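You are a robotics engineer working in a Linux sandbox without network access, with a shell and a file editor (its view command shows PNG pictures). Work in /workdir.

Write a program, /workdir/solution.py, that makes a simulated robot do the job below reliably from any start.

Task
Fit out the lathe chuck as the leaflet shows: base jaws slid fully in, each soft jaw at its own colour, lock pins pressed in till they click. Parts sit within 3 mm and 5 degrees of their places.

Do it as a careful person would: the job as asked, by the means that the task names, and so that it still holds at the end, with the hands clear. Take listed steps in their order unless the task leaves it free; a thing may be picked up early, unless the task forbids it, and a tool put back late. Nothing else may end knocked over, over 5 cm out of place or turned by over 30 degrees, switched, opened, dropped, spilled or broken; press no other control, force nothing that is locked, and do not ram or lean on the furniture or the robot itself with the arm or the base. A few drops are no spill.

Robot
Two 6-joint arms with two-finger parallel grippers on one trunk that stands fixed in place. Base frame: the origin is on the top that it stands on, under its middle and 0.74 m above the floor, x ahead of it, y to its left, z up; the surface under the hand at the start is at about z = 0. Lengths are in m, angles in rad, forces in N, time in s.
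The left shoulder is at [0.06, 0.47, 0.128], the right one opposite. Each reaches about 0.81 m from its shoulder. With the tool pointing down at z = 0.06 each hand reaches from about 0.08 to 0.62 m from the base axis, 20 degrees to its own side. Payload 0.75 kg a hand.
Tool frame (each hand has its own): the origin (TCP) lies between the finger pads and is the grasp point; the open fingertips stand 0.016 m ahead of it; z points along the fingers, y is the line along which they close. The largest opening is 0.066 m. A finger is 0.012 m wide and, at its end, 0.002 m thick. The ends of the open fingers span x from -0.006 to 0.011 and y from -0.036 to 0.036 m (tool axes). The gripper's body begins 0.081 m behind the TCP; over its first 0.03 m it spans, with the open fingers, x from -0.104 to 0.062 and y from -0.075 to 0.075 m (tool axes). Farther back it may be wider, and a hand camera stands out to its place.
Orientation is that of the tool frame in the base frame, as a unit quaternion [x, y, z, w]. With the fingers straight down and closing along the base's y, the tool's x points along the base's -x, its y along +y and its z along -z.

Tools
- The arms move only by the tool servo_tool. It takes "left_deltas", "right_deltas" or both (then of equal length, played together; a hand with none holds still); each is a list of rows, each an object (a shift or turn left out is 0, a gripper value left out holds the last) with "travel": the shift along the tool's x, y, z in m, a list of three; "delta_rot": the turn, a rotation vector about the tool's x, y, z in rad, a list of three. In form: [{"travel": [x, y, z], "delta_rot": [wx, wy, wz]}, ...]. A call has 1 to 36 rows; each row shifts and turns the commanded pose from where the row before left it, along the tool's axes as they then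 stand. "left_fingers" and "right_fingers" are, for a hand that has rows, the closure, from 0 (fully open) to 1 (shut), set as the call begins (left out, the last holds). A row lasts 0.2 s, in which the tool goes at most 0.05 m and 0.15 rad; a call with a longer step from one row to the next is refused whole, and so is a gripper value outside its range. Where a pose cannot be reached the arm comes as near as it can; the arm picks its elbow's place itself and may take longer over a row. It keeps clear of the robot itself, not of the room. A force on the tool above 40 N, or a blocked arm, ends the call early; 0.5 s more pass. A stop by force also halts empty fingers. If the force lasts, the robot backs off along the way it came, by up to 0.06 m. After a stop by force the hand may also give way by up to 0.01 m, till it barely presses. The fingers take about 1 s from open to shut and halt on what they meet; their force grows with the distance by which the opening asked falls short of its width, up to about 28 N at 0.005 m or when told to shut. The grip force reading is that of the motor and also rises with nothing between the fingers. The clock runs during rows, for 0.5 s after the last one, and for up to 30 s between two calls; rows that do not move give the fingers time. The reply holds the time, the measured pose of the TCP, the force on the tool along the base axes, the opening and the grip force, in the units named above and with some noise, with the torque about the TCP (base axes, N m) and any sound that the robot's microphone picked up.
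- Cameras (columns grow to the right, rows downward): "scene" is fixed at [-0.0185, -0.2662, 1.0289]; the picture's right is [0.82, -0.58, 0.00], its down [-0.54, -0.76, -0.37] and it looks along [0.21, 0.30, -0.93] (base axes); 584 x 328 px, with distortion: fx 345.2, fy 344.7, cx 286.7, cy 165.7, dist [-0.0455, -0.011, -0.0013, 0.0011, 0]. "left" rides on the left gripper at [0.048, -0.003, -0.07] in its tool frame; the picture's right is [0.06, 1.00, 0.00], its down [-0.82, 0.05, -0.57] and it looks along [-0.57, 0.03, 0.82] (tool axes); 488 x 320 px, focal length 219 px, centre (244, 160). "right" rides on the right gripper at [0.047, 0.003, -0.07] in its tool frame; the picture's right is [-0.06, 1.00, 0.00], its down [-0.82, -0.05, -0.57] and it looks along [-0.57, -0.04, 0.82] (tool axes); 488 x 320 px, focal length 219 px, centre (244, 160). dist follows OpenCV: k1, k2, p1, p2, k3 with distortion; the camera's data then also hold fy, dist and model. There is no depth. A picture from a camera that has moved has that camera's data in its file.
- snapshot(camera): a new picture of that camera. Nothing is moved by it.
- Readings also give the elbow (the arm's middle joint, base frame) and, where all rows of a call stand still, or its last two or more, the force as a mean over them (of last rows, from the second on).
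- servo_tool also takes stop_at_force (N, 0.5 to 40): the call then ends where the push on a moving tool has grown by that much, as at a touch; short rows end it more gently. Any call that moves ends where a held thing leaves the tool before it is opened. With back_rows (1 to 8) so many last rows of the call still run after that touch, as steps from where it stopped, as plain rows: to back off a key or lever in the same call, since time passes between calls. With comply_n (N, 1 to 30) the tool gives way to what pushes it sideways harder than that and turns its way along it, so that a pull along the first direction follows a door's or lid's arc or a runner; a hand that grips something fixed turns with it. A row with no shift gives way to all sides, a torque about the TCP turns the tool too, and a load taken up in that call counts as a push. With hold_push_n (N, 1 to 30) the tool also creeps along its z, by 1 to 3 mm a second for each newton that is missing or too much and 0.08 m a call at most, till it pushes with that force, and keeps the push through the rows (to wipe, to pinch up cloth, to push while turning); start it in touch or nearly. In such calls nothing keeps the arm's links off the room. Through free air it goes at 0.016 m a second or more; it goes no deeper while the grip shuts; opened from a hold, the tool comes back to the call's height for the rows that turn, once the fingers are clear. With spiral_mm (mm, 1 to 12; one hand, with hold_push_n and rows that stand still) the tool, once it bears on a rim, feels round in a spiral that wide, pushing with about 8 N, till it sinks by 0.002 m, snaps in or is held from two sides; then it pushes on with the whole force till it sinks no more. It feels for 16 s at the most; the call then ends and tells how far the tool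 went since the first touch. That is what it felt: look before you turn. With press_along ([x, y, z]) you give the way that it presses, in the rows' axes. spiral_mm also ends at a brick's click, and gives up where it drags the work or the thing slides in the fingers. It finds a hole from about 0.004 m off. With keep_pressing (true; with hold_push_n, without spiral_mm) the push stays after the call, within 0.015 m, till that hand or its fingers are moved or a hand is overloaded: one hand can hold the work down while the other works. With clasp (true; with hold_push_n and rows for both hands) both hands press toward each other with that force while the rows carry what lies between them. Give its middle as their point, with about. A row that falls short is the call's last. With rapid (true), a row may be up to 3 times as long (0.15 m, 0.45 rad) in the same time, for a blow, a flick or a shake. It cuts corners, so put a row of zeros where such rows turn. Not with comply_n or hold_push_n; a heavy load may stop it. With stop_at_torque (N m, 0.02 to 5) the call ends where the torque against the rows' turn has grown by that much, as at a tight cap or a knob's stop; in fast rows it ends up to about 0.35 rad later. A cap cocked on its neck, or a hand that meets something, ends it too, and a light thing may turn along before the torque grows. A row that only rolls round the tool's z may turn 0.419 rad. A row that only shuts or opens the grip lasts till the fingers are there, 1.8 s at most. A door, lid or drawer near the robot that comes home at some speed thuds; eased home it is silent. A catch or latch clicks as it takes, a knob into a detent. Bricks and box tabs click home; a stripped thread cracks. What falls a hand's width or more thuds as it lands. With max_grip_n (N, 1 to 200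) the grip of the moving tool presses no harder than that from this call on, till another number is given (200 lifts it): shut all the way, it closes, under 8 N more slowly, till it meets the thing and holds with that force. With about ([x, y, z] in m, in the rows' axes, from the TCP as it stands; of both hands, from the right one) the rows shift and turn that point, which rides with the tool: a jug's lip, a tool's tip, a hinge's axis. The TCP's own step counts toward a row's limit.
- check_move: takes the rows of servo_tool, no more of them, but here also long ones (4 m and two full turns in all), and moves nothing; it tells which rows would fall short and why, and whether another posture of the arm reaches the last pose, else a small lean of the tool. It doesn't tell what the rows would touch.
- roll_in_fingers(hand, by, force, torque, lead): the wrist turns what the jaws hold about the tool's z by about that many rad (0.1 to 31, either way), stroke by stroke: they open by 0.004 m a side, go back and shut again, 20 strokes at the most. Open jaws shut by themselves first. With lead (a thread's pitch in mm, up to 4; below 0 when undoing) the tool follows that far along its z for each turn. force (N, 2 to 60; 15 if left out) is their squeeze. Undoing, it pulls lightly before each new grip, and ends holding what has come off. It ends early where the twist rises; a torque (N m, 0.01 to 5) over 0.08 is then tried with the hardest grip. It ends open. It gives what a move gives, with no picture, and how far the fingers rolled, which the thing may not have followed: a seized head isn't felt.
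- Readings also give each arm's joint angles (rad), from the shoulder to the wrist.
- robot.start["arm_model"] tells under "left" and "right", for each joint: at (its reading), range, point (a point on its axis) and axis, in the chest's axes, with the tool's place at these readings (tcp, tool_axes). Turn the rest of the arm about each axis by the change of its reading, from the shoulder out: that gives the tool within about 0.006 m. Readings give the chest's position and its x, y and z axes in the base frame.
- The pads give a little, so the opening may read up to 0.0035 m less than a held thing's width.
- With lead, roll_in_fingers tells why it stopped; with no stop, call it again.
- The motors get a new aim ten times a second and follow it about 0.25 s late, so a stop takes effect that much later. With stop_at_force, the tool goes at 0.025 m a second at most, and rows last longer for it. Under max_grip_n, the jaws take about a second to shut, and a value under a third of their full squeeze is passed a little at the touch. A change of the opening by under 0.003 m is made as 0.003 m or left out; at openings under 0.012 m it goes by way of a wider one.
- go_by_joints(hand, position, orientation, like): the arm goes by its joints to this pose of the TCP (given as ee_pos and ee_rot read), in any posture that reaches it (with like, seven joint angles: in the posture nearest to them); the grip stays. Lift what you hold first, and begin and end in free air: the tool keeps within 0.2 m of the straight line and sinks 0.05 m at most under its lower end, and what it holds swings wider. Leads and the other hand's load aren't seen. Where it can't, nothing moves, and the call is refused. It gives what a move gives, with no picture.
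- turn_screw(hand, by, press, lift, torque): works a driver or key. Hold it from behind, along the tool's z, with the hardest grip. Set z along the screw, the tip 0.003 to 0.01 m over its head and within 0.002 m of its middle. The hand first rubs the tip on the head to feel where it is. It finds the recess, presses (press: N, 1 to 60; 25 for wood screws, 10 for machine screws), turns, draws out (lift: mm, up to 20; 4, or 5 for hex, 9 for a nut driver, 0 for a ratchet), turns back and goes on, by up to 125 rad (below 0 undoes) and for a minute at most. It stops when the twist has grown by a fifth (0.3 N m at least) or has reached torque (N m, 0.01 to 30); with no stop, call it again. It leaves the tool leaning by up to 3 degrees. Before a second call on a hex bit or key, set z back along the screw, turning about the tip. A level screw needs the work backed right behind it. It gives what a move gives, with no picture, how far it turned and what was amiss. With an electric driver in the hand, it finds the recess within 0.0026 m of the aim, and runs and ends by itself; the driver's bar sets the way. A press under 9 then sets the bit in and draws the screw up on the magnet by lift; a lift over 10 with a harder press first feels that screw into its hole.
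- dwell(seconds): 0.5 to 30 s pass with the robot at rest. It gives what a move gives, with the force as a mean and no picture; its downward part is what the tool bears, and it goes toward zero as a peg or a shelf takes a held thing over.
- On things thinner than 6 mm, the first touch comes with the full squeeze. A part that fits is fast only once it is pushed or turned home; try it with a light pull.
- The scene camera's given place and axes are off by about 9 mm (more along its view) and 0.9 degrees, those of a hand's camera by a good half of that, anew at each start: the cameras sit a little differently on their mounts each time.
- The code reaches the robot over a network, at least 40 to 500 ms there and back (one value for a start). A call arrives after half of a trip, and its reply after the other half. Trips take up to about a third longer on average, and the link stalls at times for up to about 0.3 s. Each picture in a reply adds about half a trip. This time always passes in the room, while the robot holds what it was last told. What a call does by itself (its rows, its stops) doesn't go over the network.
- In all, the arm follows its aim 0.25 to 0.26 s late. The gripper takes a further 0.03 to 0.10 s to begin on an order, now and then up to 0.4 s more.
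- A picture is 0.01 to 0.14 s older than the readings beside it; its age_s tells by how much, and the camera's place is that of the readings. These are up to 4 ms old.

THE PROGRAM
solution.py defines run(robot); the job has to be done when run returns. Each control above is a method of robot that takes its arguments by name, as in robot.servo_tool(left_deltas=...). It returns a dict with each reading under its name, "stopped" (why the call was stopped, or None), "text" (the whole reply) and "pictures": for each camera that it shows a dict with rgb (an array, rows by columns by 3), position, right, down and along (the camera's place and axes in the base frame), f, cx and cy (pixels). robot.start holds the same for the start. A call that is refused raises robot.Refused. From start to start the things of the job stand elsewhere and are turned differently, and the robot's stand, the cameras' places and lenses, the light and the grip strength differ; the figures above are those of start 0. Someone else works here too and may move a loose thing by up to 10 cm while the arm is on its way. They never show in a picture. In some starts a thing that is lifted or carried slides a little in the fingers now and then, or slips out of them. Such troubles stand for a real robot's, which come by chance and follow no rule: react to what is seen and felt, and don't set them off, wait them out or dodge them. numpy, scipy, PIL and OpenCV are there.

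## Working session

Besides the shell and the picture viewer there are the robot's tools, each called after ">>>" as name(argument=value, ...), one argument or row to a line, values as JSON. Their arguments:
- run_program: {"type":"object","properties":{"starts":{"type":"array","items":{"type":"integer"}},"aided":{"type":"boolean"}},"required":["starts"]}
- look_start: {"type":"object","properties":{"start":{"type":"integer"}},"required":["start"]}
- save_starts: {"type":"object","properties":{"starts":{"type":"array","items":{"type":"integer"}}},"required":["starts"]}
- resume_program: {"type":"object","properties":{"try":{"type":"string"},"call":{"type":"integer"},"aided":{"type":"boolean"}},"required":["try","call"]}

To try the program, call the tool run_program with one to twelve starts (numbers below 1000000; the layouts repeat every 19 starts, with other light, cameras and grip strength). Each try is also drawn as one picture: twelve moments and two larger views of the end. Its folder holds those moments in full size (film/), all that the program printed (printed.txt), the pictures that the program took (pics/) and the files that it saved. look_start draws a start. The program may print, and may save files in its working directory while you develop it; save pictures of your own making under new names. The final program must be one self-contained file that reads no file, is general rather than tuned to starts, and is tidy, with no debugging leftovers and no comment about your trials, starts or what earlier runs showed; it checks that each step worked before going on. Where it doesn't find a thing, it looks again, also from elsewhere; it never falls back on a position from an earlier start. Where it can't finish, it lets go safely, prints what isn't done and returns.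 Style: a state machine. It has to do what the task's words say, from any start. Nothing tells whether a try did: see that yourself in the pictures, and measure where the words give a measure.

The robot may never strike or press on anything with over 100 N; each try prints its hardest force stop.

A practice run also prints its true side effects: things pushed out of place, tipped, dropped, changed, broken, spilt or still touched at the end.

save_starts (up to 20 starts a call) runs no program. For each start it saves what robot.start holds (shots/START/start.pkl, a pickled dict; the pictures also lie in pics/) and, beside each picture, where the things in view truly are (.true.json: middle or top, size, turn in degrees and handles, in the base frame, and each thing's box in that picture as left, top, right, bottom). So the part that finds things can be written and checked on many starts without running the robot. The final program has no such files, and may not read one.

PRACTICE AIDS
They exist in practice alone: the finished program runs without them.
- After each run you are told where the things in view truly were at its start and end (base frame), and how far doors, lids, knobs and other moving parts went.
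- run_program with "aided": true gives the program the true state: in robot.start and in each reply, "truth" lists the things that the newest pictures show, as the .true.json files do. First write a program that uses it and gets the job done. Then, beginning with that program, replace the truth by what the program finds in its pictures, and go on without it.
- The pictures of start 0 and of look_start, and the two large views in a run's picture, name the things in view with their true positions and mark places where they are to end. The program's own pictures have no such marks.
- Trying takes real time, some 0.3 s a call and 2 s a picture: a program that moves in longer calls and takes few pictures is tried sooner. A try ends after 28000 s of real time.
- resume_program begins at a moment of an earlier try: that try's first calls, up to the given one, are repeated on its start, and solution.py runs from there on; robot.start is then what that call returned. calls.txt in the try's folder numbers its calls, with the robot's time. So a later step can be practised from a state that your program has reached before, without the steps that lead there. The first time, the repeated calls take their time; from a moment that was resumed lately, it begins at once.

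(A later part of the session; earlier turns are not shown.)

>>> run_program(
  starts=[20,21,22,23,24,26,27,28,29,30,31,32],
)

```text
start 20: the program ran to its end; ended at 861 s after 396 calls; force stops 0; side effects: none; picture: runs/021_start20/film.png
truly, at the start (base frame, m): brass work stop middle [0.433, 0.312, 0.022], turned 58.0 degrees; base jaw middle [0.17, 0.153, 0.02], turned -114.0 degrees; red soft jaw middle [0.146, -0.119, 0.012], turned -157.0 degrees; base jaw middle [0.315, 0.156, 0.02], turned 35.0 degrees; blue soft jaw middle [0.274, -0.14, 0.012], turned -108.0 degrees; base jaw middle [0.402, 0.075, 0.02], turned -53.0 degrees; green soft jaw middle [0.025, -0.142, 0.012], turned -178.0 degrees; lock pin middle [0.116, -0.294, 0.007], turned 27.0 degrees; lock pin middle [0.197, -0.227, 0.007], turned -166.0 degrees; lock pin middle [0.413, -0.281, 0.007], turned -113.0 degrees; black pin stand middle [0.36, -0.314, 0.02], turned -85.0 degrees; safety goggles middle [0.62, -0.5, 0.037], turned -102.0 degrees; leaflet middle [0.587, 0.039, 0.133], turned -99.0 degrees
truly, at the end (base frame, m): brass work stop middle [0.245, 0.0, 0.076], turned 18.0 degrees; base jaw middle [0.191, 0.0, 0.074], turned 180.0 degrees; red soft jaw middle [0.193, -0.001, 0.092], turned 180.0 degrees; base jaw middle [0.272, -0.047, 0.074], turned -60.0 degrees; blue soft jaw middle [0.271, -0.045, 0.092], turned -60.0 degrees; base jaw middle [0.273, 0.047, 0.074], turned 60.0 degrees; green soft jaw middle [0.272, 0.046, 0.092], turned 60.0 degrees; lock pin middle [0.271, -0.045, 0.097], turned 169.0 degrees; lock pin middle [0.272, 0.045, 0.097], turned -60.0 degrees; lock pin middle [0.193, 0.0, 0.097], turned -68.0 degrees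; black pin stand middle [0.34, -0.31, 0.02], turned -77.0 degrees; safety goggles middle [0.62, -0.5, 0.037], turned -102.0 degrees; oil can middle [0.62, 0.5, 0.093], turned -70.0 degrees
++++++++++ search [172 insert: base jaw at green is blocked] relay nudge search

start 21: the program ran to its end; ended at 1017 s after 390 calls; force stops 0; side effects: none; picture: runs/021_start21/film.png
truly, at the start (base frame, m): brass work stop middle [0.264, 0.446, 0.022], turned -5.0 degrees; base jaw middle [0.134, 0.228, 0.02], turned -52.0 degrees; red soft jaw middle [0.296, -0.091, 0.012], turned 47.0 degrees; base jaw middle [0.299, 0.271, 0.02], turned -4.0 degrees; blue soft jaw middle [0.429, -0.202, 0.012], turned -165.0 degrees; base jaw middle [0.366, 0.202, 0.02], turned 20.0 degrees; green soft jaw middle [0.137, -0.035, 0.012], turned -33.0 degrees; lock pin middle [0.214, -0.255, 0.007], turned -55.0 degrees; lock pin middle [0.283, -0.215, 0.007], turned -135.0 degrees; lock pin middle [0.411, -0.28, 0.007], turned 136.0 degrees; black pin stand middle [0.305, -0.255, 0.02], turned -90.0 degrees; leaflet middle [0.6, 0.155, 0.133], turned -95.0 degrees
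truly, at the end (base frame, m): brass work stop middle [0.295, 0.05, 0.076], turned 50.0 degrees; base jaw middle [0.323, 0.099, 0.074], turned 60.0 degrees; red soft jaw middle [0.243, 0.05, 0.092], turned -180.0 degrees; base jaw middle [0.241, 0.05, 0.074], turned 180.0 degrees; blue soft jaw middle [0.321, 0.005, 0.092], turned -60.0 degrees; base jaw middle [0.322, 0.003, 0.074], turned -60.0 degrees; green soft jaw middle [0.322, 0.097, 0.092], turned 60.0 degrees; lock pin middle [0.322, 0.097, 0.097], turned -149.0 degrees; lock pin middle [0.243, 0.05, 0.097], turned -49.0 degrees; lock pin middle [0.321, 0.005, 0.097], turned -49.0 degrees; black pin stand middle [0.305, -0.255, 0.02], turned -90.0 degrees; safety goggles middle [0.67, -0.45, 0.037], turned -102.0 degrees
++++++++++ search [122 bring: left row 4 (left hand): DROP search relay

start 22: the program ran to its end; ended at 984 s after 414 calls; force stops 0; side effects: none; picture: runs/021_start22/film.png
truly, at the start (base frame, m): brass work stop middle [0.221, 0.381, 0.022], turned -52.0 degrees; base jaw middle [0.074, 0.115, 0.02], turned -157.0 degrees; red soft jaw middle [0.267, -0.209, 0.012], turned -77.0 degrees; base jaw middle [0.095, 0.237, 0.02], turned 84.0 degrees; blue soft jaw middle [0.36, -0.133, 0.012], turned -62.0 degrees; base jaw middle [0.385, 0.276, 0.02], turned 157.0 degrees; green soft jaw middle [0.114, -0.117, 0.012], turned 141.0 degrees; lock pin middle [0.156, -0.26, 0.007], turned 112.0 degrees; lock pin middle [0.207, -0.241, 0.007], turned 41.0 degrees; lock pin middle [0.275, -0.271, 0.007], turned -131.0 degrees; black pin stand middle [0.255, -0.305, 0.02], turned -90.0 degrees; leaflet middle [0.531, -0.062, 0.133], turned -99.0 degrees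; safety goggles middle [0.62, -0.5, 0.037], turned -102.0 degrees
truly, at the end (base frame, m): brass work stop middle [0.245, 0.0, 0.076], turned 46.0 degrees; base jaw middle [0.272, -0.047, 0.074], turned -60.0 degrees; red soft jaw middle [0.193, 0.0, 0.092], turned 180.0 degrees; base jaw middle [0.272, 0.048, 0.074], turned 60.0 degrees; blue soft jaw middle [0.271, -0.045, 0.092], turned -60.0 degrees; base jaw middle [0.191, 0.0, 0.074], turned 180.0 degrees; green soft jaw middle [0.271, 0.046, 0.092], turned 60.0 degrees; lock pin middle [0.271, 0.046, 0.097], turned 179.0 degrees; lock pin middle [0.271, -0.045, 0.097], turned 170.0 degrees; lock pin middle [0.193, 0.0, 0.097], turned -155.0 degrees; black pin stand middle [0.255, -0.305, 0.02], turned -90.0 degrees; safety goggles middle [0.62, -0.5, 0.037], turned -102.0 degrees; oil can middle [0.62, 0.5, 0.093], turned -70.0 degrees
++++++++++ relay relay relay [344 approach: lock pin is not where it was] search relay [352 approach: lock pin is not where it was] search relay

start 23: the program ran to its end; ended at 771 s after 351 calls; force stops 0; side effects: none; picture: runs/021_start23/film.png
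truly, at the start (base frame, m): brass work stop middle [0.321, 0.254, 0.022], turned 13.0 degrees; base jaw middle [0.032, 0.235, 0.02], turned 100.0 degrees; red soft jaw middle [0.282, -0.104, 0.012], turned 83.0 degrees; base jaw middle [0.133, 0.208, 0.02], turned -131.0 degrees; blue soft jaw middle [0.323, -0.185, 0.012], turned -36.0 degrees; base jaw middle [0.232, 0.274, 0.02], turned -49.0 degrees; green soft jaw middle [0.027, -0.128, 0.012], turned 139.0 degrees; lock pin middle [0.146, -0.312, 0.007], turned -69.0 degrees; lock pin middle [0.225, -0.34, 0.007], turned -114.0 degrees; lock pin middle [0.317, -0.296, 0.007], turned -57.0 degrees; leaflet middle [0.524, -0.024, 0.133], turned -75.0 degrees; safety goggles middle [0.57, -0.45, 0.037], turned -102.0 degrees; black pin stand middle [0.205, -0.255, 0.02], turned -90.0 degrees
truly, at the end (base frame, m): brass work stop middle [0.195, 0.05, 0.076], turned -74.0 degrees; base jaw middle [0.141, 0.05, 0.074], turned -180.0 degrees; red soft jaw middle [0.143, 0.05, 0.092], turned 180.0 degrees; base jaw middle [0.222, 0.003, 0.074], turned -60.0 degrees; blue soft jaw middle [0.221, 0.005, 0.092], turned -60.0 degrees; base jaw middle [0.223, 0.098, 0.074], turned 60.0 degrees; green soft jaw middle [0.222, 0.096, 0.092], turned 60.0 degrees; lock pin middle [0.221, 0.005, 0.097], turned -145.0 degrees; lock pin middle [0.143, 0.05, 0.097], turned -34.0 degrees; lock pin middle [0.222, 0.096, 0.097], turned -140.0 degrees; black pin stand middle [0.205, -0.255, 0.02], turned -90.0 degrees; safety goggles middle [0.57, -0.45, 0.037], turned -102.0 degrees; oil can middle [0.57, 0.55, 0.093], turned -70.0 degrees
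++++++++++ relay

start 24: the program ran to its end; ended at 945 s after 445 calls; force stops 0; side effects: none; picture: runs/021_start24/film.png
truly, at the start (base frame, m): brass work stop middle [0.318, 0.255, 0.022], turned -29.0 degrees; base jaw middle [0.193, 0.178, 0.02], turned 146.0 degrees; red soft jaw middle [0.268, -0.204, 0.012], turned -53.0 degrees; base jaw middle [0.343, 0.112, 0.02], turned -43.0 degrees; blue soft jaw middle [0.428, -0.294, 0.012], turned 78.0 degrees; base jaw middle [0.397, 0.248, 0.02], turned 145.0 degrees; green soft jaw middle [0.063, -0.171, 0.012], turned -99.0 degrees; lock pin middle [0.176, -0.305, 0.007], turned 112.0 degrees; lock pin middle [0.238, -0.388, 0.032], turned -78.0 degrees; lock pin middle [0.311, -0.354, 0.007], turned -126.0 degrees; black pin stand middle [0.238, -0.388, 0.02], turned -78.0 degrees; oil can middle [0.67, 0.45, 0.093], turned -70.0 degrees
truly, at the end (base frame, m): brass work stop middle [0.295, -0.05, 0.076], turned -169.0 degrees; base jaw middle [0.323, -0.002, 0.074], turned 60.0 degrees; red soft jaw middle [0.243, -0.05, 0.092], turned -180.0 degrees; base jaw middle [0.241, -0.05, 0.074], turned -180.0 degrees; blue soft jaw middle [0.321, -0.095, 0.092], turned -60.0 degrees; base jaw middle [0.322, -0.097, 0.074], turned -60.0 degrees; green soft jaw middle [0.322, -0.004, 0.092], turned 60.0 degrees; lock pin middle [0.243, -0.05, 0.097], turned -163.0 degrees; lock pin middle [0.322, -0.004, 0.098], turned -164.0 degrees; lock pin middle [0.321, -0.095, 0.097], turned -131.0 degrees; black pin stand middle [0.238, -0.388, 0.02], turned -78.0 degrees; safety goggles middle [0.67, -0.55, 0.037], turned -102.0 degrees
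++++++++++ relay relay relay relay [242 insert: green soft jaw is blocked] search [267 grasp: right row 7 (right hand): DROP search push_home relay adapt

start 26: the program ran to its end; ended at 942 s after 430 calls; force stops 0; side effects: none; picture: runs/021_start26/film.png
truly, at the start (base frame, m): brass work stop middle [0.103, 0.32, 0.022], turned 37.0 degrees; base jaw middle [0.058, 0.134, 0.02], turned 37.0 degrees; red soft jaw middle [0.196, -0.19, 0.012], turned 15.0 degrees; base jaw middle [0.193, 0.264, 0.02], turned 141.0 degrees; blue soft jaw middle [0.319, -0.096, 0.012], turned 96.0 degrees; base jaw middle [0.287, 0.268, 0.02], turned 32.0 degrees; green soft jaw middle [0.169, -0.09, 0.012], turned 173.0 degrees; lock pin middle [0.17, -0.311, 0.007], turned 26.0 degrees; lock pin middle [0.206, -0.347, 0.007], turned 111.0 degrees; lock pin middle [0.33, -0.254, 0.007], turned -92.0 degrees; leaflet middle [0.543, 0.059, 0.133], turned -107.0 degrees; black pin stand middle [0.205, -0.255, 0.02], turned -90.0 degrees; safety goggles middle [0.57, -0.45, 0.037], turned -102.0 degrees
truly, at the end (base frame, m): brass work stop middle [0.195, 0.05, 0.076], turned 131.0 degrees; red soft jaw middle [0.143, 0.05, 0.092], turned 180.0 degrees; base jaw middle [0.222, 0.097, 0.074], turned 60.0 degrees; blue soft jaw middle [0.221, 0.005, 0.092], turned -60.0 degrees; base jaw middle [0.141, 0.05, 0.074], turned -180.0 degrees; green soft jaw middle [0.221, 0.095, 0.092], turned 60.0 degrees; lock pin middle [0.221, 0.005, 0.097], turned -66.0 degrees; lock pin middle [0.221, 0.095, 0.097], turned -139.0 degrees; lock pin middle [0.143, 0.05, 0.097], turned -35.0 degrees; black pin stand middle [0.205, -0.255, 0.02], turned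 -90.0 degrees; safety goggles middle [0.57, -0.45, 0.037], turned -102.0 degrees; oil can middle [0.57, 0.551, 0.093], turned -70.0 degrees
++++++++++ [134 insert: base jaw at red is blocked] relay relay relay [386 insert: lock pin at green is blocked] push_home

start 27: the program ran to its end; ended at 880 s after 408 calls; force stops 0; side effects: none; picture: runs/021_start27/film.png
truly, at the start (base frame, m): brass work stop middle [0.203, 0.293, 0.022], turned -64.0 degrees; base jaw middle [0.083, 0.102, 0.02], turned -100.0 degrees; red soft jaw middle [0.209, -0.224, 0.012], turned -156.0 degrees; base jaw middle [0.296, 0.211, 0.02], turned 100.0 degrees; blue soft jaw middle [0.411, -0.191, 0.012], turned -169.0 degrees; base jaw middle [0.397, 0.113, 0.02], turned 124.0 degrees; green soft jaw middle [0.336, -0.18, 0.012], turned -92.0 degrees; lock pin middle [0.226, -0.356, 0.007], turned 112.0 degrees; lock pin middle [0.273, -0.338, 0.007], turned -135.0 degrees; lock pin middle [0.413, -0.337, 0.007], turned 66.0 degrees; black pin stand middle [0.305, -0.305, 0.02], turned -90.0 degrees; oil can middle [0.67, 0.501, 0.093], turned -70.0 degrees
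truly, at the end (base frame, m): brass work stop middle [0.295, 0.0, 0.076], turned 68.0 degrees; base jaw middle [0.323, -0.048, 0.074], turned -60.0 degrees; red soft jaw middle [0.243, 0.0, 0.092], turned 180.0 degrees; base jaw middle [0.241, 0.0, 0.074], turned -180.0 degrees; blue soft jaw middle [0.322, -0.046, 0.092], turned -60.0 degrees; base jaw middle [0.322, 0.047, 0.074], turned 60.0 degrees; green soft jaw middle [0.321, 0.046, 0.092], turned 60.0 degrees; lock pin middle [0.321, 0.046, 0.097], turned -74.0 degrees; lock pin middle [0.243, 0.0, 0.097], turned -85.0 degrees; lock pin middle [0.322, -0.046, 0.097], turned 168.0 degrees; black pin stand middle [0.305, -0.305, 0.02], turned -90.0 degrees; safety goggles middle [0.67, -0.5, 0.037], turned -102.0 degrees
++++++++++ search search relay nudge search

start 28: the program ran to its end; ended at 780 s after 351 calls; force stops 0; side effects: none; picture: runs/021_start28/film.png
truly, at the start (base frame, m): brass work stop middle [0.203, 0.341, 0.022], turned -113.0 degrees; base jaw middle [0.086, 0.076, 0.02], turned -72.0 degrees; red soft jaw middle [0.14, -0.133, 0.012], turned 98.0 degrees; base jaw middle [0.281, 0.144, 0.02], turned 73.0 degrees; blue soft jaw middle [0.248, -0.166, 0.012], turned 169.0 degrees; base jaw middle [0.351, 0.172, 0.02], turned 107.0 degrees; green soft jaw middle [0.022, -0.206, 0.012], turned 169.0 degrees; lock pin middle [0.104, -0.341, 0.007], turned 149.0 degrees; lock pin middle [0.326, -0.255, 0.007], turned -19.0 degrees; oil can middle [0.62, 0.501, 0.093], turned -70.0 degrees; safety goggles middle [0.62, -0.5, 0.037], turned -102.0 degrees; black pin stand middle [0.174, -0.317, 0.02], turned -96.0 degrees
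truly, at the end (base frame, m): brass work stop middle [0.245, 0.0, 0.076], turned 80.0 degrees; red soft jaw middle [0.193, 0.0, 0.092], turned 180.0 degrees; base jaw middle [0.272, -0.047, 0.074], turned -60.0 degrees; blue soft jaw middle [0.271, -0.045, 0.092], turned -60.0 degrees; base jaw middle [0.191, 0.0, 0.074], turned -180.0 degrees; green soft jaw middle [0.271, 0.045, 0.092], turned 60.0 degrees; lock pin middle [0.271, -0.046, 0.097], turned -77.0 degrees; lock pin middle [0.193, 0.0, 0.097], turned -50.0 degrees; black pin stand middle [0.174, -0.317, 0.02], turned -96.0 degrees; safety goggles middle [0.62, -0.5, 0.037], turned -102.0 degrees; oil can middle [0.62, 0.501, 0.093], turned -70.0 degrees
++++++++++ relay

start 29: the program ran to its end; ended at 1120 s after 499 calls; force stops 0; side effects: none; picture: runs/021_start29/film.png
truly, at the start (base frame, m): brass work stop middle [0.115, 0.247, 0.022], turned 168.0 degrees; base jaw middle [0.193, 0.159, 0.02], turned -49.0 degrees; red soft jaw middle [0.34, -0.103, 0.012], turned 83.0 degrees; base jaw middle [0.307, 0.219, 0.02], turned 15.0 degrees; blue soft jaw middle [0.428, -0.039, 0.012], turned 85.0 degrees; base jaw middle [0.319, 0.323, 0.02], turned -85.0 degrees; green soft jaw middle [0.083, -0.071, 0.012], turned 16.0 degrees; lock pin middle [0.158, -0.239, 0.007], turned 32.0 degrees; lock pin middle [0.319, -0.203, 0.007], turned -56.0 degrees; lock pin middle [0.444, -0.246, 0.007], turned -117.0 degrees; black pin stand middle [0.227, -0.264, 0.02], turned -89.0 degrees; leaflet middle [0.62, 0.048, 0.133], turned -88.0 degrees
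truly, at the end (base frame, m): brass work stop middle [0.295, 0.05, 0.076], turned -60.0 degrees; base jaw middle [0.241, 0.05, 0.074], turned -180.0 degrees; red soft jaw middle [0.243, 0.051, 0.092], turned -180.0 degrees; base jaw middle [0.322, 0.003, 0.074], turned -60.0 degrees; blue soft jaw middle [0.321, 0.005, 0.092], turned -60.0 degrees; base jaw middle [0.322, 0.097, 0.074], turned 60.0 degrees; green soft jaw middle [0.32, 0.095, 0.092], turned 60.0 degrees; lock pin middle [0.321, 0.095, 0.097], turned -90.0 degrees; lock pin middle [0.321, 0.005, 0.097], turned -156.0 degrees; lock pin middle [0.243, 0.051, 0.097], turned -154.0 degrees; black pin stand middle [0.227, -0.265, 0.02], turned -89.0 degrees; safety goggles middle [0.67, -0.45, 0.037], turned -102.0 degrees
++++++++++ search [165 insert: base jaw at green is blocked] [197 grasp: right row 5 (right hand): DROP search [221 grasp: right row 6 (right hand): DROP search [269 grasp: right row 6 (right hand): DROP search relay relay push_home

start 30: the program ran to its end; ended at 1137 s after 442 calls; force stops 0; side effects: none; picture: runs/021_start30/film.png
truly, at the start (base frame, m): brass work stop middle [0.284, 0.316, 0.022], turned -14.0 degrees; base jaw middle [0.076, 0.281, 0.02], turned 138.0 degrees; red soft jaw middle [0.26, -0.228, 0.012], turned -124.0 degrees; base jaw middle [0.201, 0.238, 0.02], turned -89.0 degrees; blue soft jaw middle [0.373, -0.124, 0.012], turned -156.0 degrees; base jaw middle [0.444, 0.099, 0.02], turned 39.0 degrees; green soft jaw middle [0.131, -0.107, 0.012], turned -11.0 degrees; lock pin middle [0.206, -0.259, 0.007], turned 7.0 degrees; lock pin middle [0.299, -0.341, 0.007], turned -123.0 degrees; lock pin middle [0.428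, -0.215, 0.007], turned -92.0 degrees; black pin stand middle [0.26, -0.3, 0.02], turned -96.0 degrees; leaflet middle [0.606, -0.069, 0.133], turned -85.0 degrees
truly, at the end (base frame, m): brass work stop middle [0.295, 0.05, 0.076], turned 75.0 degrees; base jaw middle [0.322, 0.003, 0.074], turned -60.0 degrees; red soft jaw middle [0.243, 0.05, 0.092], turned -180.0 degrees; base jaw middle [0.241, 0.05, 0.074], turned -180.0 degrees; blue soft jaw middle [0.321, 0.005, 0.092], turned -60.0 degrees; base jaw middle [0.323, 0.099, 0.074], turned 60.0 degrees; green soft jaw middle [0.322, 0.097, 0.092], turned 60.0 degrees; lock pin middle [0.321, 0.005, 0.097], turned -149.0 degrees; lock pin middle [0.243, 0.05, 0.097], turned -152.0 degrees; lock pin middle [0.322, 0.097, 0.097], turned -136.0 degrees; black pin stand middle [0.26, -0.3, 0.02], turned -96.0 degrees; safety goggles middle [0.67, -0.45, 0.037], turned -102.0 degrees
++++++++++ search search relay [306 insert: lock pin at green is blocked] relay relay

start 31: the program ran to its end; ended at 1100 s after 523 calls; force stops 0; side effects: none; picture: runs/021_start31/film.png
truly, at the start (base frame, m): base jaw middle [0.115, 0.147, 0.02], turned -48.0 degrees; red soft jaw middle [0.292, -0.176, 0.012], turned -40.0 degrees; base jaw middle [0.24, 0.197, 0.02], turned -64.0 degrees; blue soft jaw middle [0.437, -0.178, 0.012], turned -53.0 degrees; base jaw middle [0.432, 0.115, 0.02], turned -38.0 degrees; green soft jaw middle [0.098, -0.14, 0.012], turned 170.0 degrees; lock pin middle [0.201, -0.286, 0.007], turned -130.0 degrees; lock pin middle [0.341, -0.311, 0.007], turned -76.0 degrees; lock pin middle [0.4, -0.283, 0.007], turned 134.0 degrees; black pin stand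 middle [0.305, -0.255, 0.02], turned -90.0 degrees; leaflet middle [0.605, 0.021, 0.133], turned -84.0 degrees; safety goggles middle [0.67, -0.45, 0.037], turned -102.0 degrees
truly, at the end (base frame, m): brass work stop middle [0.295, 0.05, 0.076], turned -177.0 degrees; base jaw middle [0.323, 0.098, 0.074], turned 60.0 degrees; red soft jaw middle [0.243, 0.05, 0.092], turned -180.0 degrees; base jaw middle [0.241, 0.05, 0.074], turned -180.0 degrees; blue soft jaw middle [0.321, 0.005, 0.092], turned -60.0 degrees; base jaw middle [0.322, 0.003, 0.074], turned -60.0 degrees; green soft jaw middle [0.321, 0.096, 0.092], turned 60.0 degrees; lock pin middle [0.321, 0.005, 0.097], turned -50.0 degrees; lock pin middle [0.243, 0.05, 0.097], turned -174.0 degrees; lock pin middle [0.321, 0.096, 0.097], turned -139.0 degrees; black pin stand middle [0.306, -0.254, 0.02], turned -91.0 degrees; safety goggles middle [0.67, -0.45, 0.037], turned -102.0 degrees
++++++++++ search search [84 bring: left row 19 (left hand): DROP search [166 insert: base jaw at red is blocked] adapt [188 approach: base jaw is not where it was] search [198 grasp: left row 6 (left hand): DROP search push_home [327 bring: right row 9 (right hand): DROP search relay [443 insert: lock pin at red is blocked] relay

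start 32: the program ran to its end; ended at 857 s after 381 calls; force stops 0; side effects: none; picture: runs/021_start32/film.png
truly, at the start (base frame, m): brass work stop middle [0.342, 0.354, 0.022], turned 26.0 degrees; base jaw middle [0.033, 0.266, 0.02], turned 47.0 degrees; red soft jaw middle [0.064, 0.083, 0.012], turned -93.0 degrees; base jaw middle [0.155, 0.335, 0.02], turned -62.0 degrees; blue soft jaw middle [0.331, 0.048, 0.012], turned 21.0 degrees; base jaw middle [0.322, 0.243, 0.02], turned 114.0 degrees; green soft jaw middle [0.065, -0.074, 0.012], turned 166.0 degrees; lock pin middle [0.143, -0.193, 0.007], turned 91.0 degrees; lock pin middle [0.253, -0.112, 0.007], turned -133.0 degrees; lock pin middle [0.331, -0.105, 0.007], turned 28.0 degrees; black pin stand middle [0.221, -0.202, 0.02], turned -94.0 degrees; leaflet middle [0.535, 0.133, 0.133], turned -97.0 degrees; oil can middle [0.57, 0.65, 0.093], turned -70.0 degrees
truly, at the end (base frame, m): brass work stop middle [0.195, 0.15, 0.076], turned 30.0 degrees; base jaw middle [0.223, 0.198, 0.074], turned 60.0 degrees; red soft jaw middle [0.143, 0.15, 0.092], turned 180.0 degrees; base jaw middle [0.14, 0.15, 0.074], turned -180.0 degrees; blue soft jaw middle [0.221, 0.105, 0.092], turned -60.0 degrees; base jaw middle [0.222, 0.103, 0.074], turned -60.0 degrees; green soft jaw middle [0.222, 0.196, 0.092], turned 60.0 degrees; lock pin middle [0.221, 0.105, 0.097], turned -42.0 degrees; lock pin middle [0.222, 0.196, 0.097], turned -95.0 degrees; lock pin middle [0.143, 0.15, 0.097], turned -73.0 degrees; safety goggles middle [0.57, -0.35, 0.037], turned -102.0 degrees; black pin stand middle [0.222, -0.2, 0.02], turned -95.0 degrees; oil can middle [0.57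, 0.65, 0.093], turned -70.0 degrees
++++++++++ [233 bring: right row 4 (right hand): DROP search [302 insert: lock pin at red is blocked] relay
```

```bash
cd /workdir; ls; wc -l src/*.py; ls tries 2>/dev/null | tail -20; cat dev/mk.sh; cat dev/lg.sh
```

```text
__pycache__
dev
pics
runs
shots
solution.py
src
start0
view
    88 src/a_head.py
   257 src/b_shape.py
   197 src/c_arm.py
   238 src/d_view.py
   120 src/e_cell.py
   179 src/f_part.py
   357 src/g_find.py
   295 src/h_plan.py
   168 src/i_place.py
   487 src/j_job.py
    18 src/k_run.py
  2404 total
#!/bin/bash
# dev build: mk.sh [state|-] [extra drive args]
cd /workdir
R=None; if [ -n "$1" ] && [ "$1" != - ]; then R="'/workdir/runs/$1.pkl'"; fi
( cat src/*.py dev/log.py; echo; echo "def run(robot):"; echo "    drive(robot,$R,$2)" ) > solution.py
python3 -m py_compile solution.py
#!/bin/bash
# lg.sh RUN from to : the log without the detail lines
grep -v -e '^    push' -e '^    sight' -e '^    judge' -e '^      #' -e 'grasp w' -e ' recover ' -e 'BIG MISS' /workdir/runs/$1/log.txt | sed -n "${2:-1},${3:-999}p" | sed -e 's/array//g; s/  */ /g; s/the //g; s/arm was stopped: stopped in//; s/ cpu [0-9.]*//' | cut -c1-170
```

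```bash
cd /workdir; cat src/a_head.py src/b_shape.py src/c_arm.py
```

```text
"""Fits out the lathe chuck: work stop, base jaws, soft jaws and lock pins, in the leaflet's order."""
import collections
import copy
import functools
import itertools

import cv2
import numpy as np
from scipy.ndimage import uniform_filter
from scipy.optimize import least_squares
from scipy.spatial.transform import Rotation

MM = 0.001
DEG = np.pi / 180
UP = np.array([0.0, 0.0, 1.0])
LEVEL = np.array([1.0, 1.0, 0.0])


class Setback(Exception):
    """A step did not come out as planned; the message says how."""


# ---------------------------------------------------------------- poses

def turn(vector):
    return cv2.Rodrigues(np.asarray(vector, float))[0]


def turn_vector(matrix):
    sine = np.array([matrix[2, 1] - matrix[1, 2], matrix[0, 2] - matrix[2, 0], matrix[1, 0] - matrix[0, 1]]) / 2
    cosine = (np.trace(matrix) - 1) / 2
    if cosine < -0.9:
        return Rotation.from_matrix(matrix).as_rotvec()
    return unit(sine) * np.arctan2(norm(sine), cosine)


def rot_x(angle):
    return turn([angle, 0, 0])


def rot_y(angle):
    return turn([0, angle, 0])


def rot_z(angle):
    return turn([0, 0, angle])


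def pose(position=(0, 0, 0), rotation=None):
    matrix = np.eye(4)
    matrix[:3, 3] = position
    if rotation is not None:
        matrix[:3, :3] = rotation
    return matrix


def inv(matrix):
    return pose(-matrix[:3, :3].T @ matrix[:3, 3], matrix[:3, :3].T)


def carry(matrix, points):
    return np.asarray(points, float) @ matrix[:3, :3].T + matrix[:3, 3]


def step_pose(step):
    """The pose that a shift and a rotation vector, six numbers, stand for."""
    return pose(step[:3], turn(step[3:]))


def pose_step(matrix):
    return np.r_[matrix[:3, 3], turn_vector(matrix[:3, :3])]


def heading(matrix):
    return np.arctan2(matrix[1, 0], matrix[0, 0])


def wrap(angle):
    return (angle + np.pi) % (2 * np.pi) - np.pi


def norm(vector):
    return float(np.linalg.norm(vector))


def unit(vector):
    return np.asarray(vector, float) / max(norm(vector), 1e-12)



# ---------------------------------------------------------------- shapes

class Shape:
    """Sample points on a thing's edges, and the convex solids that it is made of. Built in mm, kept in m."""

    def __init__(self, spacing=1.5):
        self.spacing = spacing
        self.points, self.tangents = np.zeros((0, 3)), np.zeros((0, 3))
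        self.planes, self.offsets, self.firsts = np.zeros((0, 3)), np.zeros(0), []
        self.rods, self.corners = [], []

    def add(self, points, tangents):
        self.points = np.vstack([self.points, points * MM])
        self.tangents = np.vstack([self.tangents, tangents])

    def shares(self, length, least=1):
        count = max(least, round(length / self.spacing))
        return (np.arange(count) + 0.5) / count

    def line(self, start, end):
        span = np.subtract(end, start)
        shares = self.shares(norm(span))
        self.add(start + shares[:, None] * span, np.tile(unit(span), (len(shares), 1)))

    def chain(self, outline, z):
        for start, end in zip(outline, outline[1:]):
            self.line([*start, z], [*end, z])

    def arc(self, x, y, z, radius, start=0.0, end=2 * np.pi):
        angle = start + self.shares(radius * (end - start), 8) * (end - start)
        cos, sin, zero = np.cos(angle), np.sin(angle), np.zeros(len(angle))
        self.add(np.c_[x + radius * cos, y + radius * sin, z + zero], np.c_[-sin, cos, zero])

    def solid(self, outline, low, high):
        """A convex upright prism; its outline runs counter-clockwise."""
        outline = np.array(outline, float) * MM
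        side = np.roll(outline, -1, 0) - outline
        normals = np.c_[side[:, 1], -side[:, 0]] / np.linalg.norm(side, axis=1)[:, None]
        self.firsts.append(len(self.planes))
        self.planes = np.vstack([self.planes, np.c_[normals, np.zeros(len(outline))], [0, 0, 1], [0, 0, -1]])
        self.offsets = np.r_[self.offsets, (normals * outline).sum(1), high * MM, -low * MM]
        self.corners.append(np.array([[*corner, z * MM] for corner in outline for z in (low, high)]))

    def block(self, outline, low, high):
        self.solid(outline, low, high)
        for z in (low, high):
            self.chain(outline + outline[:1], z)
        for corner in outline:
            self.line([*corner, low], [*corner, high])

    def rod(self, x, y, radius, low, high):
        """An upright cylinder, whose outline depends on where it is seen from."""
        self.solid(ring(x, y, radius), low, high)
        self.rods.append((np.array([x, y]) * MM, radius * MM, (low + self.shares(high - low) * (high - low)) * MM))

    def edges(self, eye):
        """The edge points that an eye at this place sees, and their directions."""
        points, tangents = [self.points], [self.tangents]
        for centre, radius, heights in self.rods:
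            away = eye[:2] - centre
            if norm(away) <= radius:
                continue
            for angle in np.arctan2(away[1], away[0]) + np.array([1, -1]) * np.arccos(radius / norm(away)):
                place = centre + radius * np.array([np.cos(angle), np.sin(angle)])
                points.append(np.c_[np.tile(place, (len(heights), 1)), heights])
                tangents.append(np.tile([0.0, 0.0, 1.0], (len(heights), 1)))
        points, tangents = np.vstack(points), np.vstack(tangents)
        seen = ~self.hides(eye, points, -0.25 * MM)
        return points[seen], tangents[seen]

    def hides(self, eye, points, grow):
        """Which of the points lie in or behind a solid."""
        if not self.firsts or not len(points):
            return np.zeros(len(points), bool)
        rate = (eye - points) @ self.planes.T
        share = (self.offsets + grow - points @ self.planes.T) / np.where(np.abs(rate) < 1e-12, 1e-12, rate)
        inward = rate <= -1e-12
        enter = np.maximum.reduceat(np.where(inward, share, 0.0), self.firsts, axis=1)
        leave = np.minimum.reduceat(np.where(inward, 1.0, share), self.firsts, axis=1)
        return (np.maximum(enter, 0.0) < np.minimum(leave, 1.0)).any(1)

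    def gaps(self, points):
        """How far each point is from the nearest solid, at least."""
        return np.maximum.reduceat(points @ self.planes.T - self.offsets, self.firsts, axis=1).min(1)


def ring(x, y, radius):
    angle = np.arange(20) * np.pi / 10
    return np.c_[x + radius * np.cos(angle), y + radius * np.sin(angle)]


def turned(outline, angle):
    return [tuple(rot_z(angle)[:2, :2] @ corner) for corner in outline]


def mirrored(half):
    """A counter-clockwise outline from its corners on the +y side, listed from -x to +x."""
    return [(x, -y) for x, y in half] + half[::-1]


# A jaw's frame has x toward its outer end and z up from its foot; the chuck's lies in the middle of its face.
SLOT_ANGLES = (0.0, 120 * DEG, -120 * DEG)
DOT = (62.0, 27.0)
SLOT_DEPTH = 15.9


def chuck_shape():
    shape = Shape(2.5)
    mouth = np.arcsin(16 / 85)
    for angle in SLOT_ANGLES:
        shape.chain(turned([(82, 16), (71.3, 16), (66, 10.86), (24.2, 10.86), (24.2, -10.86), (66, -10.86),
                            (71.3, -16), (82, -16)], angle), 0)
        for side in (1, -1):
            lip = [(24.2, side * 10.86), (66, side * 10.86), (71.3, side * 16), (24.2, side * 16)]
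            shape.solid(turned(lip[::side], angle), -8.07, 0)
            shape.chain(turned(lip[:3], angle), -8.07)
            shape.chain(turned([(83.5, side * 16), (24.2, side * 16)], angle), -SLOT_DEPTH)
            shape.arc(*turned([(DOT[0], side * DOT[1])], angle)[0], 0, 6.1)
        shape.arc(*turned([(58, 0)], angle + 60 * DEG)[0], 0, 7.55)
        start, end = angle + mouth, angle + 120 * DEG - mouth
        shape.arc(0, 0, 0, 83.55, start, end)
        shape.arc(0, 0, -1.65, 85, start, end)
        shape.arc(0, 0, -SLOT_DEPTH, 85, angle - mouth, start)
        rim = [(83.55 * np.cos(step), 83.55 * np.sin(step)) for step in np.linspace(start, end, 10)]
        shape.solid(rim + turned([(24.2, -16)], angle + 120 * DEG) + turned([(24.2, 16)], angle), -SLOT_DEPTH, 0)
    hub = [corner for angle in SLOT_ANGLES for corner in turned([(24.2, -16), (24.2, 16)], angle)]
    shape.solid(hub, -SLOT_DEPTH, 0)
    shape.arc(0, 0, 0, 20.8)
    shape.rod(0, 0, 85, -58.3, -SLOT_DEPTH)
    shape.rod(0, 0, 99.7, -70, -58.3)
    return shape


def stop_shape():
    shape = Shape()
    shape.solid(ring(0, 0, 18.1), 0, 1.4)
    shape.rod(0, 0, 19.5, 1.4, 15.6)
    shape.rod(0, 0, 9.73, 15.6, 43.6)
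    for z, radius in ((1.4, 19.5), (15.6, 19.5), (43.6, 9.73)):
        shape.arc(0, 0, z, radius)
    return shape


def base_jaw_shape():
    shape = Shape()
    shape.block(mirrored([(-30, 12.2), (-26.7, 15.5), (30, 15.5)]), 0, 7)
    shape.block(mirrored([(-30, 7.7), (-27.2, 10.53), (30, 10.53)]), 7, 29.8)
    shape.arc(-1.7, 0, 29.8, 4.36)
    shape.rod(19.1, 0, 4, 29.8, 38.6)
    shape.arc(19.1, 0, 38.6, 4)
    return shape


def soft_jaw_shape():
    shape = Shape()
    nose = mirrored([(-32, 5), (-28.4, 10.2), (-25, 15), (32, 15)])
    shape.block(mirrored([(-16, 15), (32, 15)]), 15.5, 23.8)
    shape.solid(nose, 0, 15.5)
    shape.chain([(-16, 15)] + nose[5:] + nose[:3] + [(-16, -15)], 15.5)
    shape.chain(nose[5:] + nose[:3], 3.8)
    for side in (15, -15):
        shape.line([-25, side, 0], [32, side, 0])
        for x in (-25, 32):
            shape.line([x, side, 0], [x, side, 15.5])
    shape.line([32, -11, 3.8], [32, 11, 3.8])
    for x in (-0.77, 20.5):
        shape.arc(x, 0, 23.8, 4.6)
    return shape


def pin_shape():
    """The pin's frame lies under its head, z toward the head."""
    shape = Shape(1.0)
    shape.rod(0, 0, 7.9, 0, 14.7)
    shape.rod(0, 0, 4, -29.4, 0)
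    shape.solid(ring(0, 0, 6.9), 14.7, 15.9)
    shape.solid(ring(0, 0, 2.5), -31.1, -29.4)
    for z, radius in ((0, 7.9), (14.7, 7.9), (15.9, 6.9), (15.9, 3.6), (-29.4, 4), (-31.1, 2.5)):
        shape.arc(0, 0, z, radius)
    return shape


def stand_shape():
    shape = Shape(2.5)
    shape.block(mirrored([(-21.85, 68), (21.85, 68)]), 0, 38.7)
    for y in (-46, 0, 46):
        shape.arc(0, y, 38.7, 4.5)
    return shape


def leaflet_shape():
    """A tent card; its frame has x away from the robot, y downward and z along the ridge."""
    shape = Shape(8)
    shape.block([(-96.5, 0), (0, -265), (96.5, 0)], -210, 210)
    return shape


def far_bench_shape():
    """The space over the far part of the bench, where things stand that have nothing to do with the job."""
    shape = Shape(100)
    shape.solid(mirrored([(0, 900), (700, 900)]), 0, 220)
    return shape


def post_shape(*stages):
    shape = Shape(10)
    for radius, low, high in stages:
        shape.rod(0, 0, radius, low, high)
    return shape


# ---------------------------------------------------------------- the gripper, in its own frame

FINGER_TIP = np.array([[8.8, 0, 16.0], [-1.7, 0, 16.0]])
FINGER_STAGES = ((16.0, -1.7, 8.8, 0.0, 2.5), (-12.0, -11.2, 14.4, 2.7, 13.1), (-55.0, -31.0, 26.0, 5.0, 24.0))
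GRIPPER_BOXES = (((-37, -75, -100), (20, 75, -62)), ((20, -12, -97), (62, 12, -71)),
                 ((-104, -24, -132), (-60, 24, -86)), ((-37, -42, -215), (25, 42, -100)))


def finger_points(opening, side, spacing):
    """Points on the outside of one finger."""
    stages = np.array(FINGER_STAGES)[::-1]
    points = []
    for z in np.r_[np.arange(16.0, -12, -spacing), np.linspace(-12, -55, 5)]:
        low, high, inner, outer = (np.interp(z, stages[:, 0], stages[:, column]) for column in range(1, 5))
        points += [(x, side * y, z) for x in (low, (low + high) / 2, high) for y in (inner, outer)]
    return np.array(points) * MM + [0, side * opening / 2, 0]


def finger_outline(opening):
    """The fingers' edges that the hand's camera sees against what lies behind them."""
    shape = Shape()
    for side in (1, -1):
        near, far, far_up, near_up = np.vstack([FINGER_TIP, [-11.2, 2.7, -12.0], [14.4, 13.1, -12.0]]) \
            * [1, side, 1] + [0, side * opening / MM / 2, 0]
        shape.line(near, far)
        shape.line(far, far_up)
        shape.line(near, near_up)
    return shape


def body_points():
    points = [(x, y, z) for x, z in ((-88, -81), (-111, -112)) for y in (-24, 0, 24)]
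    for low, high in GRIPPER_BOXES:
        axes = [np.linspace(start, end, 2 + (end - start) // 28) for start, end in zip(low, high)]
        points += [point for point in itertools.product(*axes) if np.any(np.equal(point, low) | np.equal(point, high))]
    return np.array(points) * MM


GRIPPER_BODY = body_points()


@functools.lru_cache(maxsize=None)
def gripper_points(opening_mm):
    return np.vstack([finger_points(opening_mm * MM, side, 4.0) for side in (1, -1)] + [GRIPPER_BODY])


# ---------------------------------------------------------------- the arms

SHOULDER = {"left": np.array([0.06, 0.47, 0.128]), "right": np.array([0.06, -0.47, 0.128])}
UPPER_ARM = np.array([0.0595, 0.0, 0.3])
FOREARM = 0.3
TOOL_LENGTH = 0.2
JOINT_AXES = (2, 1, 1, 2, 1, 2)
JOINT_LOW = np.array([-2.97, -1.70, 0.30, -2.97, -1.75, -2.97])
JOINT_HIGH = np.array([2.97, 1.15, 2.72, 2.97, 2.13, 2.97])
STIFFNESS = np.array([43.0, 265.0, 227.0, 10.4, 37.0, 10.4])
SHOULDER_TORQUE = 10.8
FULL_OPENING = 0.066
DOWN = np.diag([-1.0, 1.0, -1.0])


def links(hand, joints):
    """The frame of each joint, from the shoulder out, and last that of the tool."""
    frame, frames = pose(SHOULDER[hand]), []
    shifts = (0, 0, UPPER_ARM, 0, (0, 0, FOREARM), 0)
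    for axis, shift, angle in zip(JOINT_AXES, shifts, joints):
        frame = frame @ pose(shift, turn(np.eye(3)[axis] * angle))
        frames.append(frame)
    return frames + [frame @ pose((0, 0, TOOL_LENGTH))]


def forward(hand, joints):
    return links(hand, joints)[-1]


def jacobian(hand, joints):
    *frames, tool = links(hand, joints)
    axes = np.array([frame[:3, axis] for frame, axis in zip(frames, JOINT_AXES)])
    levers = tool[:3, 3] - np.array([frame[:3, 3] for frame in frames])
    return np.c_[np.cross(axes, levers), axes].T


def inverse(hand, tool):
    """The joint angles, elbow up, that bring the tool to this pose; None where it is out of reach."""
    wrist = tool[:3, 3] - TOOL_LENGTH * tool[:3, 2] - SHOULDER[hand]
    upper, skew = norm(UPPER_ARM), np.arctan2(UPPER_ARM[0], UPPER_ARM[2])
    cosine = (wrist @ wrist - upper ** 2 - FOREARM ** 2) / (2 * upper * FOREARM)
    if abs(cosine) >= 1:
        return None
    bend = np.arccos(cosine)
    lean = np.arctan2(norm(wrist[:2]), wrist[2]) - np.arctan2(FOREARM * np.sin(bend), upper + FOREARM * cosine)
    waist = np.arctan2(wrist[1], wrist[0])
    rest = (rot_z(waist) @ rot_y(lean + bend)).T @ tool[:3, :3]
    return np.array([waist, lean - skew, bend + skew, np.arctan2(rest[1, 2], rest[0, 2]),
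                     np.arccos(np.clip(rest[2, 2], -1, 1)), np.arctan2(rest[2, 1], -rest[2, 0])])


def burden(hand, joints, mass):
    """The share of the shoulder's strength that the arm's own weight and a load take up."""
    outward = rot_z(joints[0])[:, 0]
    elbow, _, wrist, _, tool = (np.array([frame[:3, 3] for frame in links(hand, joints)[2:]]) - SHOULDER[hand]) @ outward
    return 9.81 * (0.8 * elbow + 0.77 * wrist + (0.4 + mass) * tool) / SHOULDER_TORQUE


def facing(yaw, pitch=0.0):
    """Fingers down, the camera looking toward yaw; a pitch swings the fingertips that way."""
    return rot_z(yaw) @ rot_y(-pitch) @ DOWN


def allowed(joints):
    """Inside the joints' ranges, and away from the stretched wrist."""
    return joints is not None and np.all((joints > JOINT_LOW) & (joints < JOINT_HIGH)) and joints[4] > 0.3


def shifted(frame, shift):
    return pose(shift) @ frame


def camera_pose(picture):
    left, _, right = np.linalg.svd(np.array([picture["right"], picture["down"], picture["along"]]).T)
    return pose(picture["position"], left @ right)


class Arm:
    """One arm. Its joints lag within a band of slack around their aim, which every move allows for."""

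    def __init__(self, robot, hand):
        self.robot, self.hand = robot, hand
        self.side = 1 if hand == "left" else -1
        self.offsets = np.zeros(6)
        self.read(robot.start)
        self.mount = self.finger_mount = inv(self.tool) @ camera_pose(robot.start["pictures"][hand])
        self.aim, self.doubt = self.reading.copy(), (0.3 * DEG) ** 2
        self.load = self.hold = None
        self.clicks, self.failures = 0, []

    @property
    def joints(self):
        return self.reading + self.offsets

    @property
    def tool(self):
        return forward(self.hand, self.joints)

    def read(self, reply):
        """Takes the joint angles from a reply, sharpened by the tool's pose, which has more digits."""
        signs = np.array([-self.side, 1, 1, -self.side, 1, -self.side])
        joints = np.array(reply[self.hand + "_joint angles"])[[0, 1, 3, 4, 5, 6]] * signs
        tool = forward(self.hand, joints)
        rotation = Rotation.from_quat(reply[self.hand + "_ee_rot"]).as_matrix()
        miss = np.r_[reply[self.hand + "_ee_pos"] - tool[:3, 3], turn_vector(rotation @ tool[:3, :3].T)]
        weights = 1 / np.repeat([0.12 * MM, 0.001], 3)
        system = np.vstack([jacobian(self.hand, joints) * weights[:, None], np.eye(6) / 0.0005])
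        self.reading = joints + np.linalg.lstsq(system, np.r_[miss * weights, np.zeros(6)], rcond=None)[0]
        self.opening = reply[self.hand + "_gripper_width"]
        self.reply = reply

    def rows(self, aims):
        """Rows of servo_tool that lead the command through these joint angles."""
        rows = []
        for aim in aims:
            whole = pose_step(inv(forward(self.hand, self.aim)) @ forward(self.hand, aim))
            count = 1 + int(max(norm(whole[:3]) / 0.045, norm(whole[3:]) / 0.135))
            poses = [forward(self.hand, between) for between in np.linspace(self.aim, aim, count + 1)]
            for before, after in zip(poses, poses[1:]):
                step = pose_step(inv(before) @ after)
                rows.append({"travel": step[:3].tolist(), "delta_rot": step[3:].tolist()})
            self.aim = np.array(aim)
        return rows

    def send(self, aims, opening=None, **options):
        """Plays the aims, and tells whether all of them were played. Only a touch that was asked for may end them."""
        rows = self.rows(aims)
        if opening is not None:
            options[self.hand + "_fingers"] = float(np.clip(1 - opening / FULL_OPENING, 0, 1))
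        for first in range(0, len(rows), 36):
            self.read(self.robot.servo_tool(**{self.hand + "_deltas": rows[first:first + 36]}, **options))
            self.clicks += any(sound in self.reply["text"] for sound in ("click", "snap"))
            if self.reply["stopped"]:
                self.aim, self.doubt = self.reading.copy(), (0.5 * DEG) ** 2
                if "as was asked" not in self.reply["text"]:
                    raise Setback("the %s arm was stopped: %s" % (self.hand, self.reply["stopped"]))
                return False
        return True

    def slack(self, joints):
        radius = norm((links(self.hand, joints)[4][:3, 3] - SHOULDER[self.hand])[:2])
        return np.array([0.11, max(1.62 * radius, 0.35), 0.45, 0.16, 0.13, 0.16]) * DEG

    def aim_for(self, joints):
        """The aim that holds the arm at these joint angles: the shoulder sags under its burden."""
        share = burden(self.hand, joints, self.load.kind.mass if self.load else 0.0)
        return joints - self.offsets - np.eye(6)[1] * 1.9 * DEG * share ** 2

    def follow(self, path, opening=None, free=True, **options):
        """Goes along a path of joint angles. In free air, what is left over at its end tells where the aim really is."""
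        path = np.vstack([self.joints, path])
        index = np.arange(1, len(path))
        trend = path[np.minimum(index + 1, len(path) - 1)] - path[np.maximum(index - 2, 0)]
        leads = np.clip(trend / (0.08 * DEG), -1, 1) * [self.slack(joints) for joints in path[1:]]
        aims = np.array([self.aim_for(joints) for joints in path[1:]])
        done = self.send([*(aims + leads), aims[-1] + leads[-1], aims[-1]], opening, **options)
        self.doubt += (0.04 * DEG) ** 2 + (0.008 * min(np.abs(path[-1] - path[0]).max(), 1.0)) ** 2
        if done and free:
            miss, gain = self.joints - path[-1], self.doubt / (self.doubt + (0.15 * DEG) ** 2)
            stuck = (np.abs(miss) > 0.2 * DEG) & (np.abs(self.joints - path[0]) < 0.3 * np.abs(path[-1] - path[0]))
            self.aim += np.where(stuck, 0.9, gain) * miss
            self.doubt *= 1 - gain
        return done

    def line_path(self, start, goal, step):
        shift, twist = goal[:3, 3] - start[:3, 3], turn_vector(start[:3, :3].T @ goal[:3, :3])
        count = 1 + int(max(norm(shift), 0.15 * norm(twist)) / step)
        path = [inverse(self.hand, pose(start[:3, 3] + share * shift, start[:3, :3] @ turn(share * twist)))
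                for share in np.arange(1, count + 1) / count]
        return [joints for joints in path if joints is not None] or [self.joints]

    def line(self, goal, step=12 * MM, **options):
        """Takes the tool straight to a pose, by so much a row."""
        return self.follow(self.line_path(self.tool, goal, step), **options)

    def settle(self, goal, within, tries=4):
        """Corrects until the tool is that near to the pose."""
        for _ in range(tries):
            miss = pose_step(inv(goal) @ self.tool)
            if norm(miss[:3]) < within and norm(miss[3:]) < 10 * within:
                return
            self.line(goal)

    def push(self, goal, force, step, **options):
        """Goes straight to a pose, then leans on what is there with a force: the joints act as springs."""
        path = self.line_path(self.tool, goal, step)
        rates = jacobian(self.hand, path[-1])[:3]
        wind_up = rates.T @ force / STIFFNESS
        count = 1 + int(norm(rates @ wind_up) / step)
        return self.follow(path + [path[-1] + wind_up * (index + 1) / count for index in range(count)], free=False, **options)

    def set_opening(self, opening):
        """Opens or shuts the fingers, with the arm at ease where it is."""
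        self.send([self.aim_for(self.joints)] * 5, opening)
        self.doubt += (0.2 * DEG) ** 2
```

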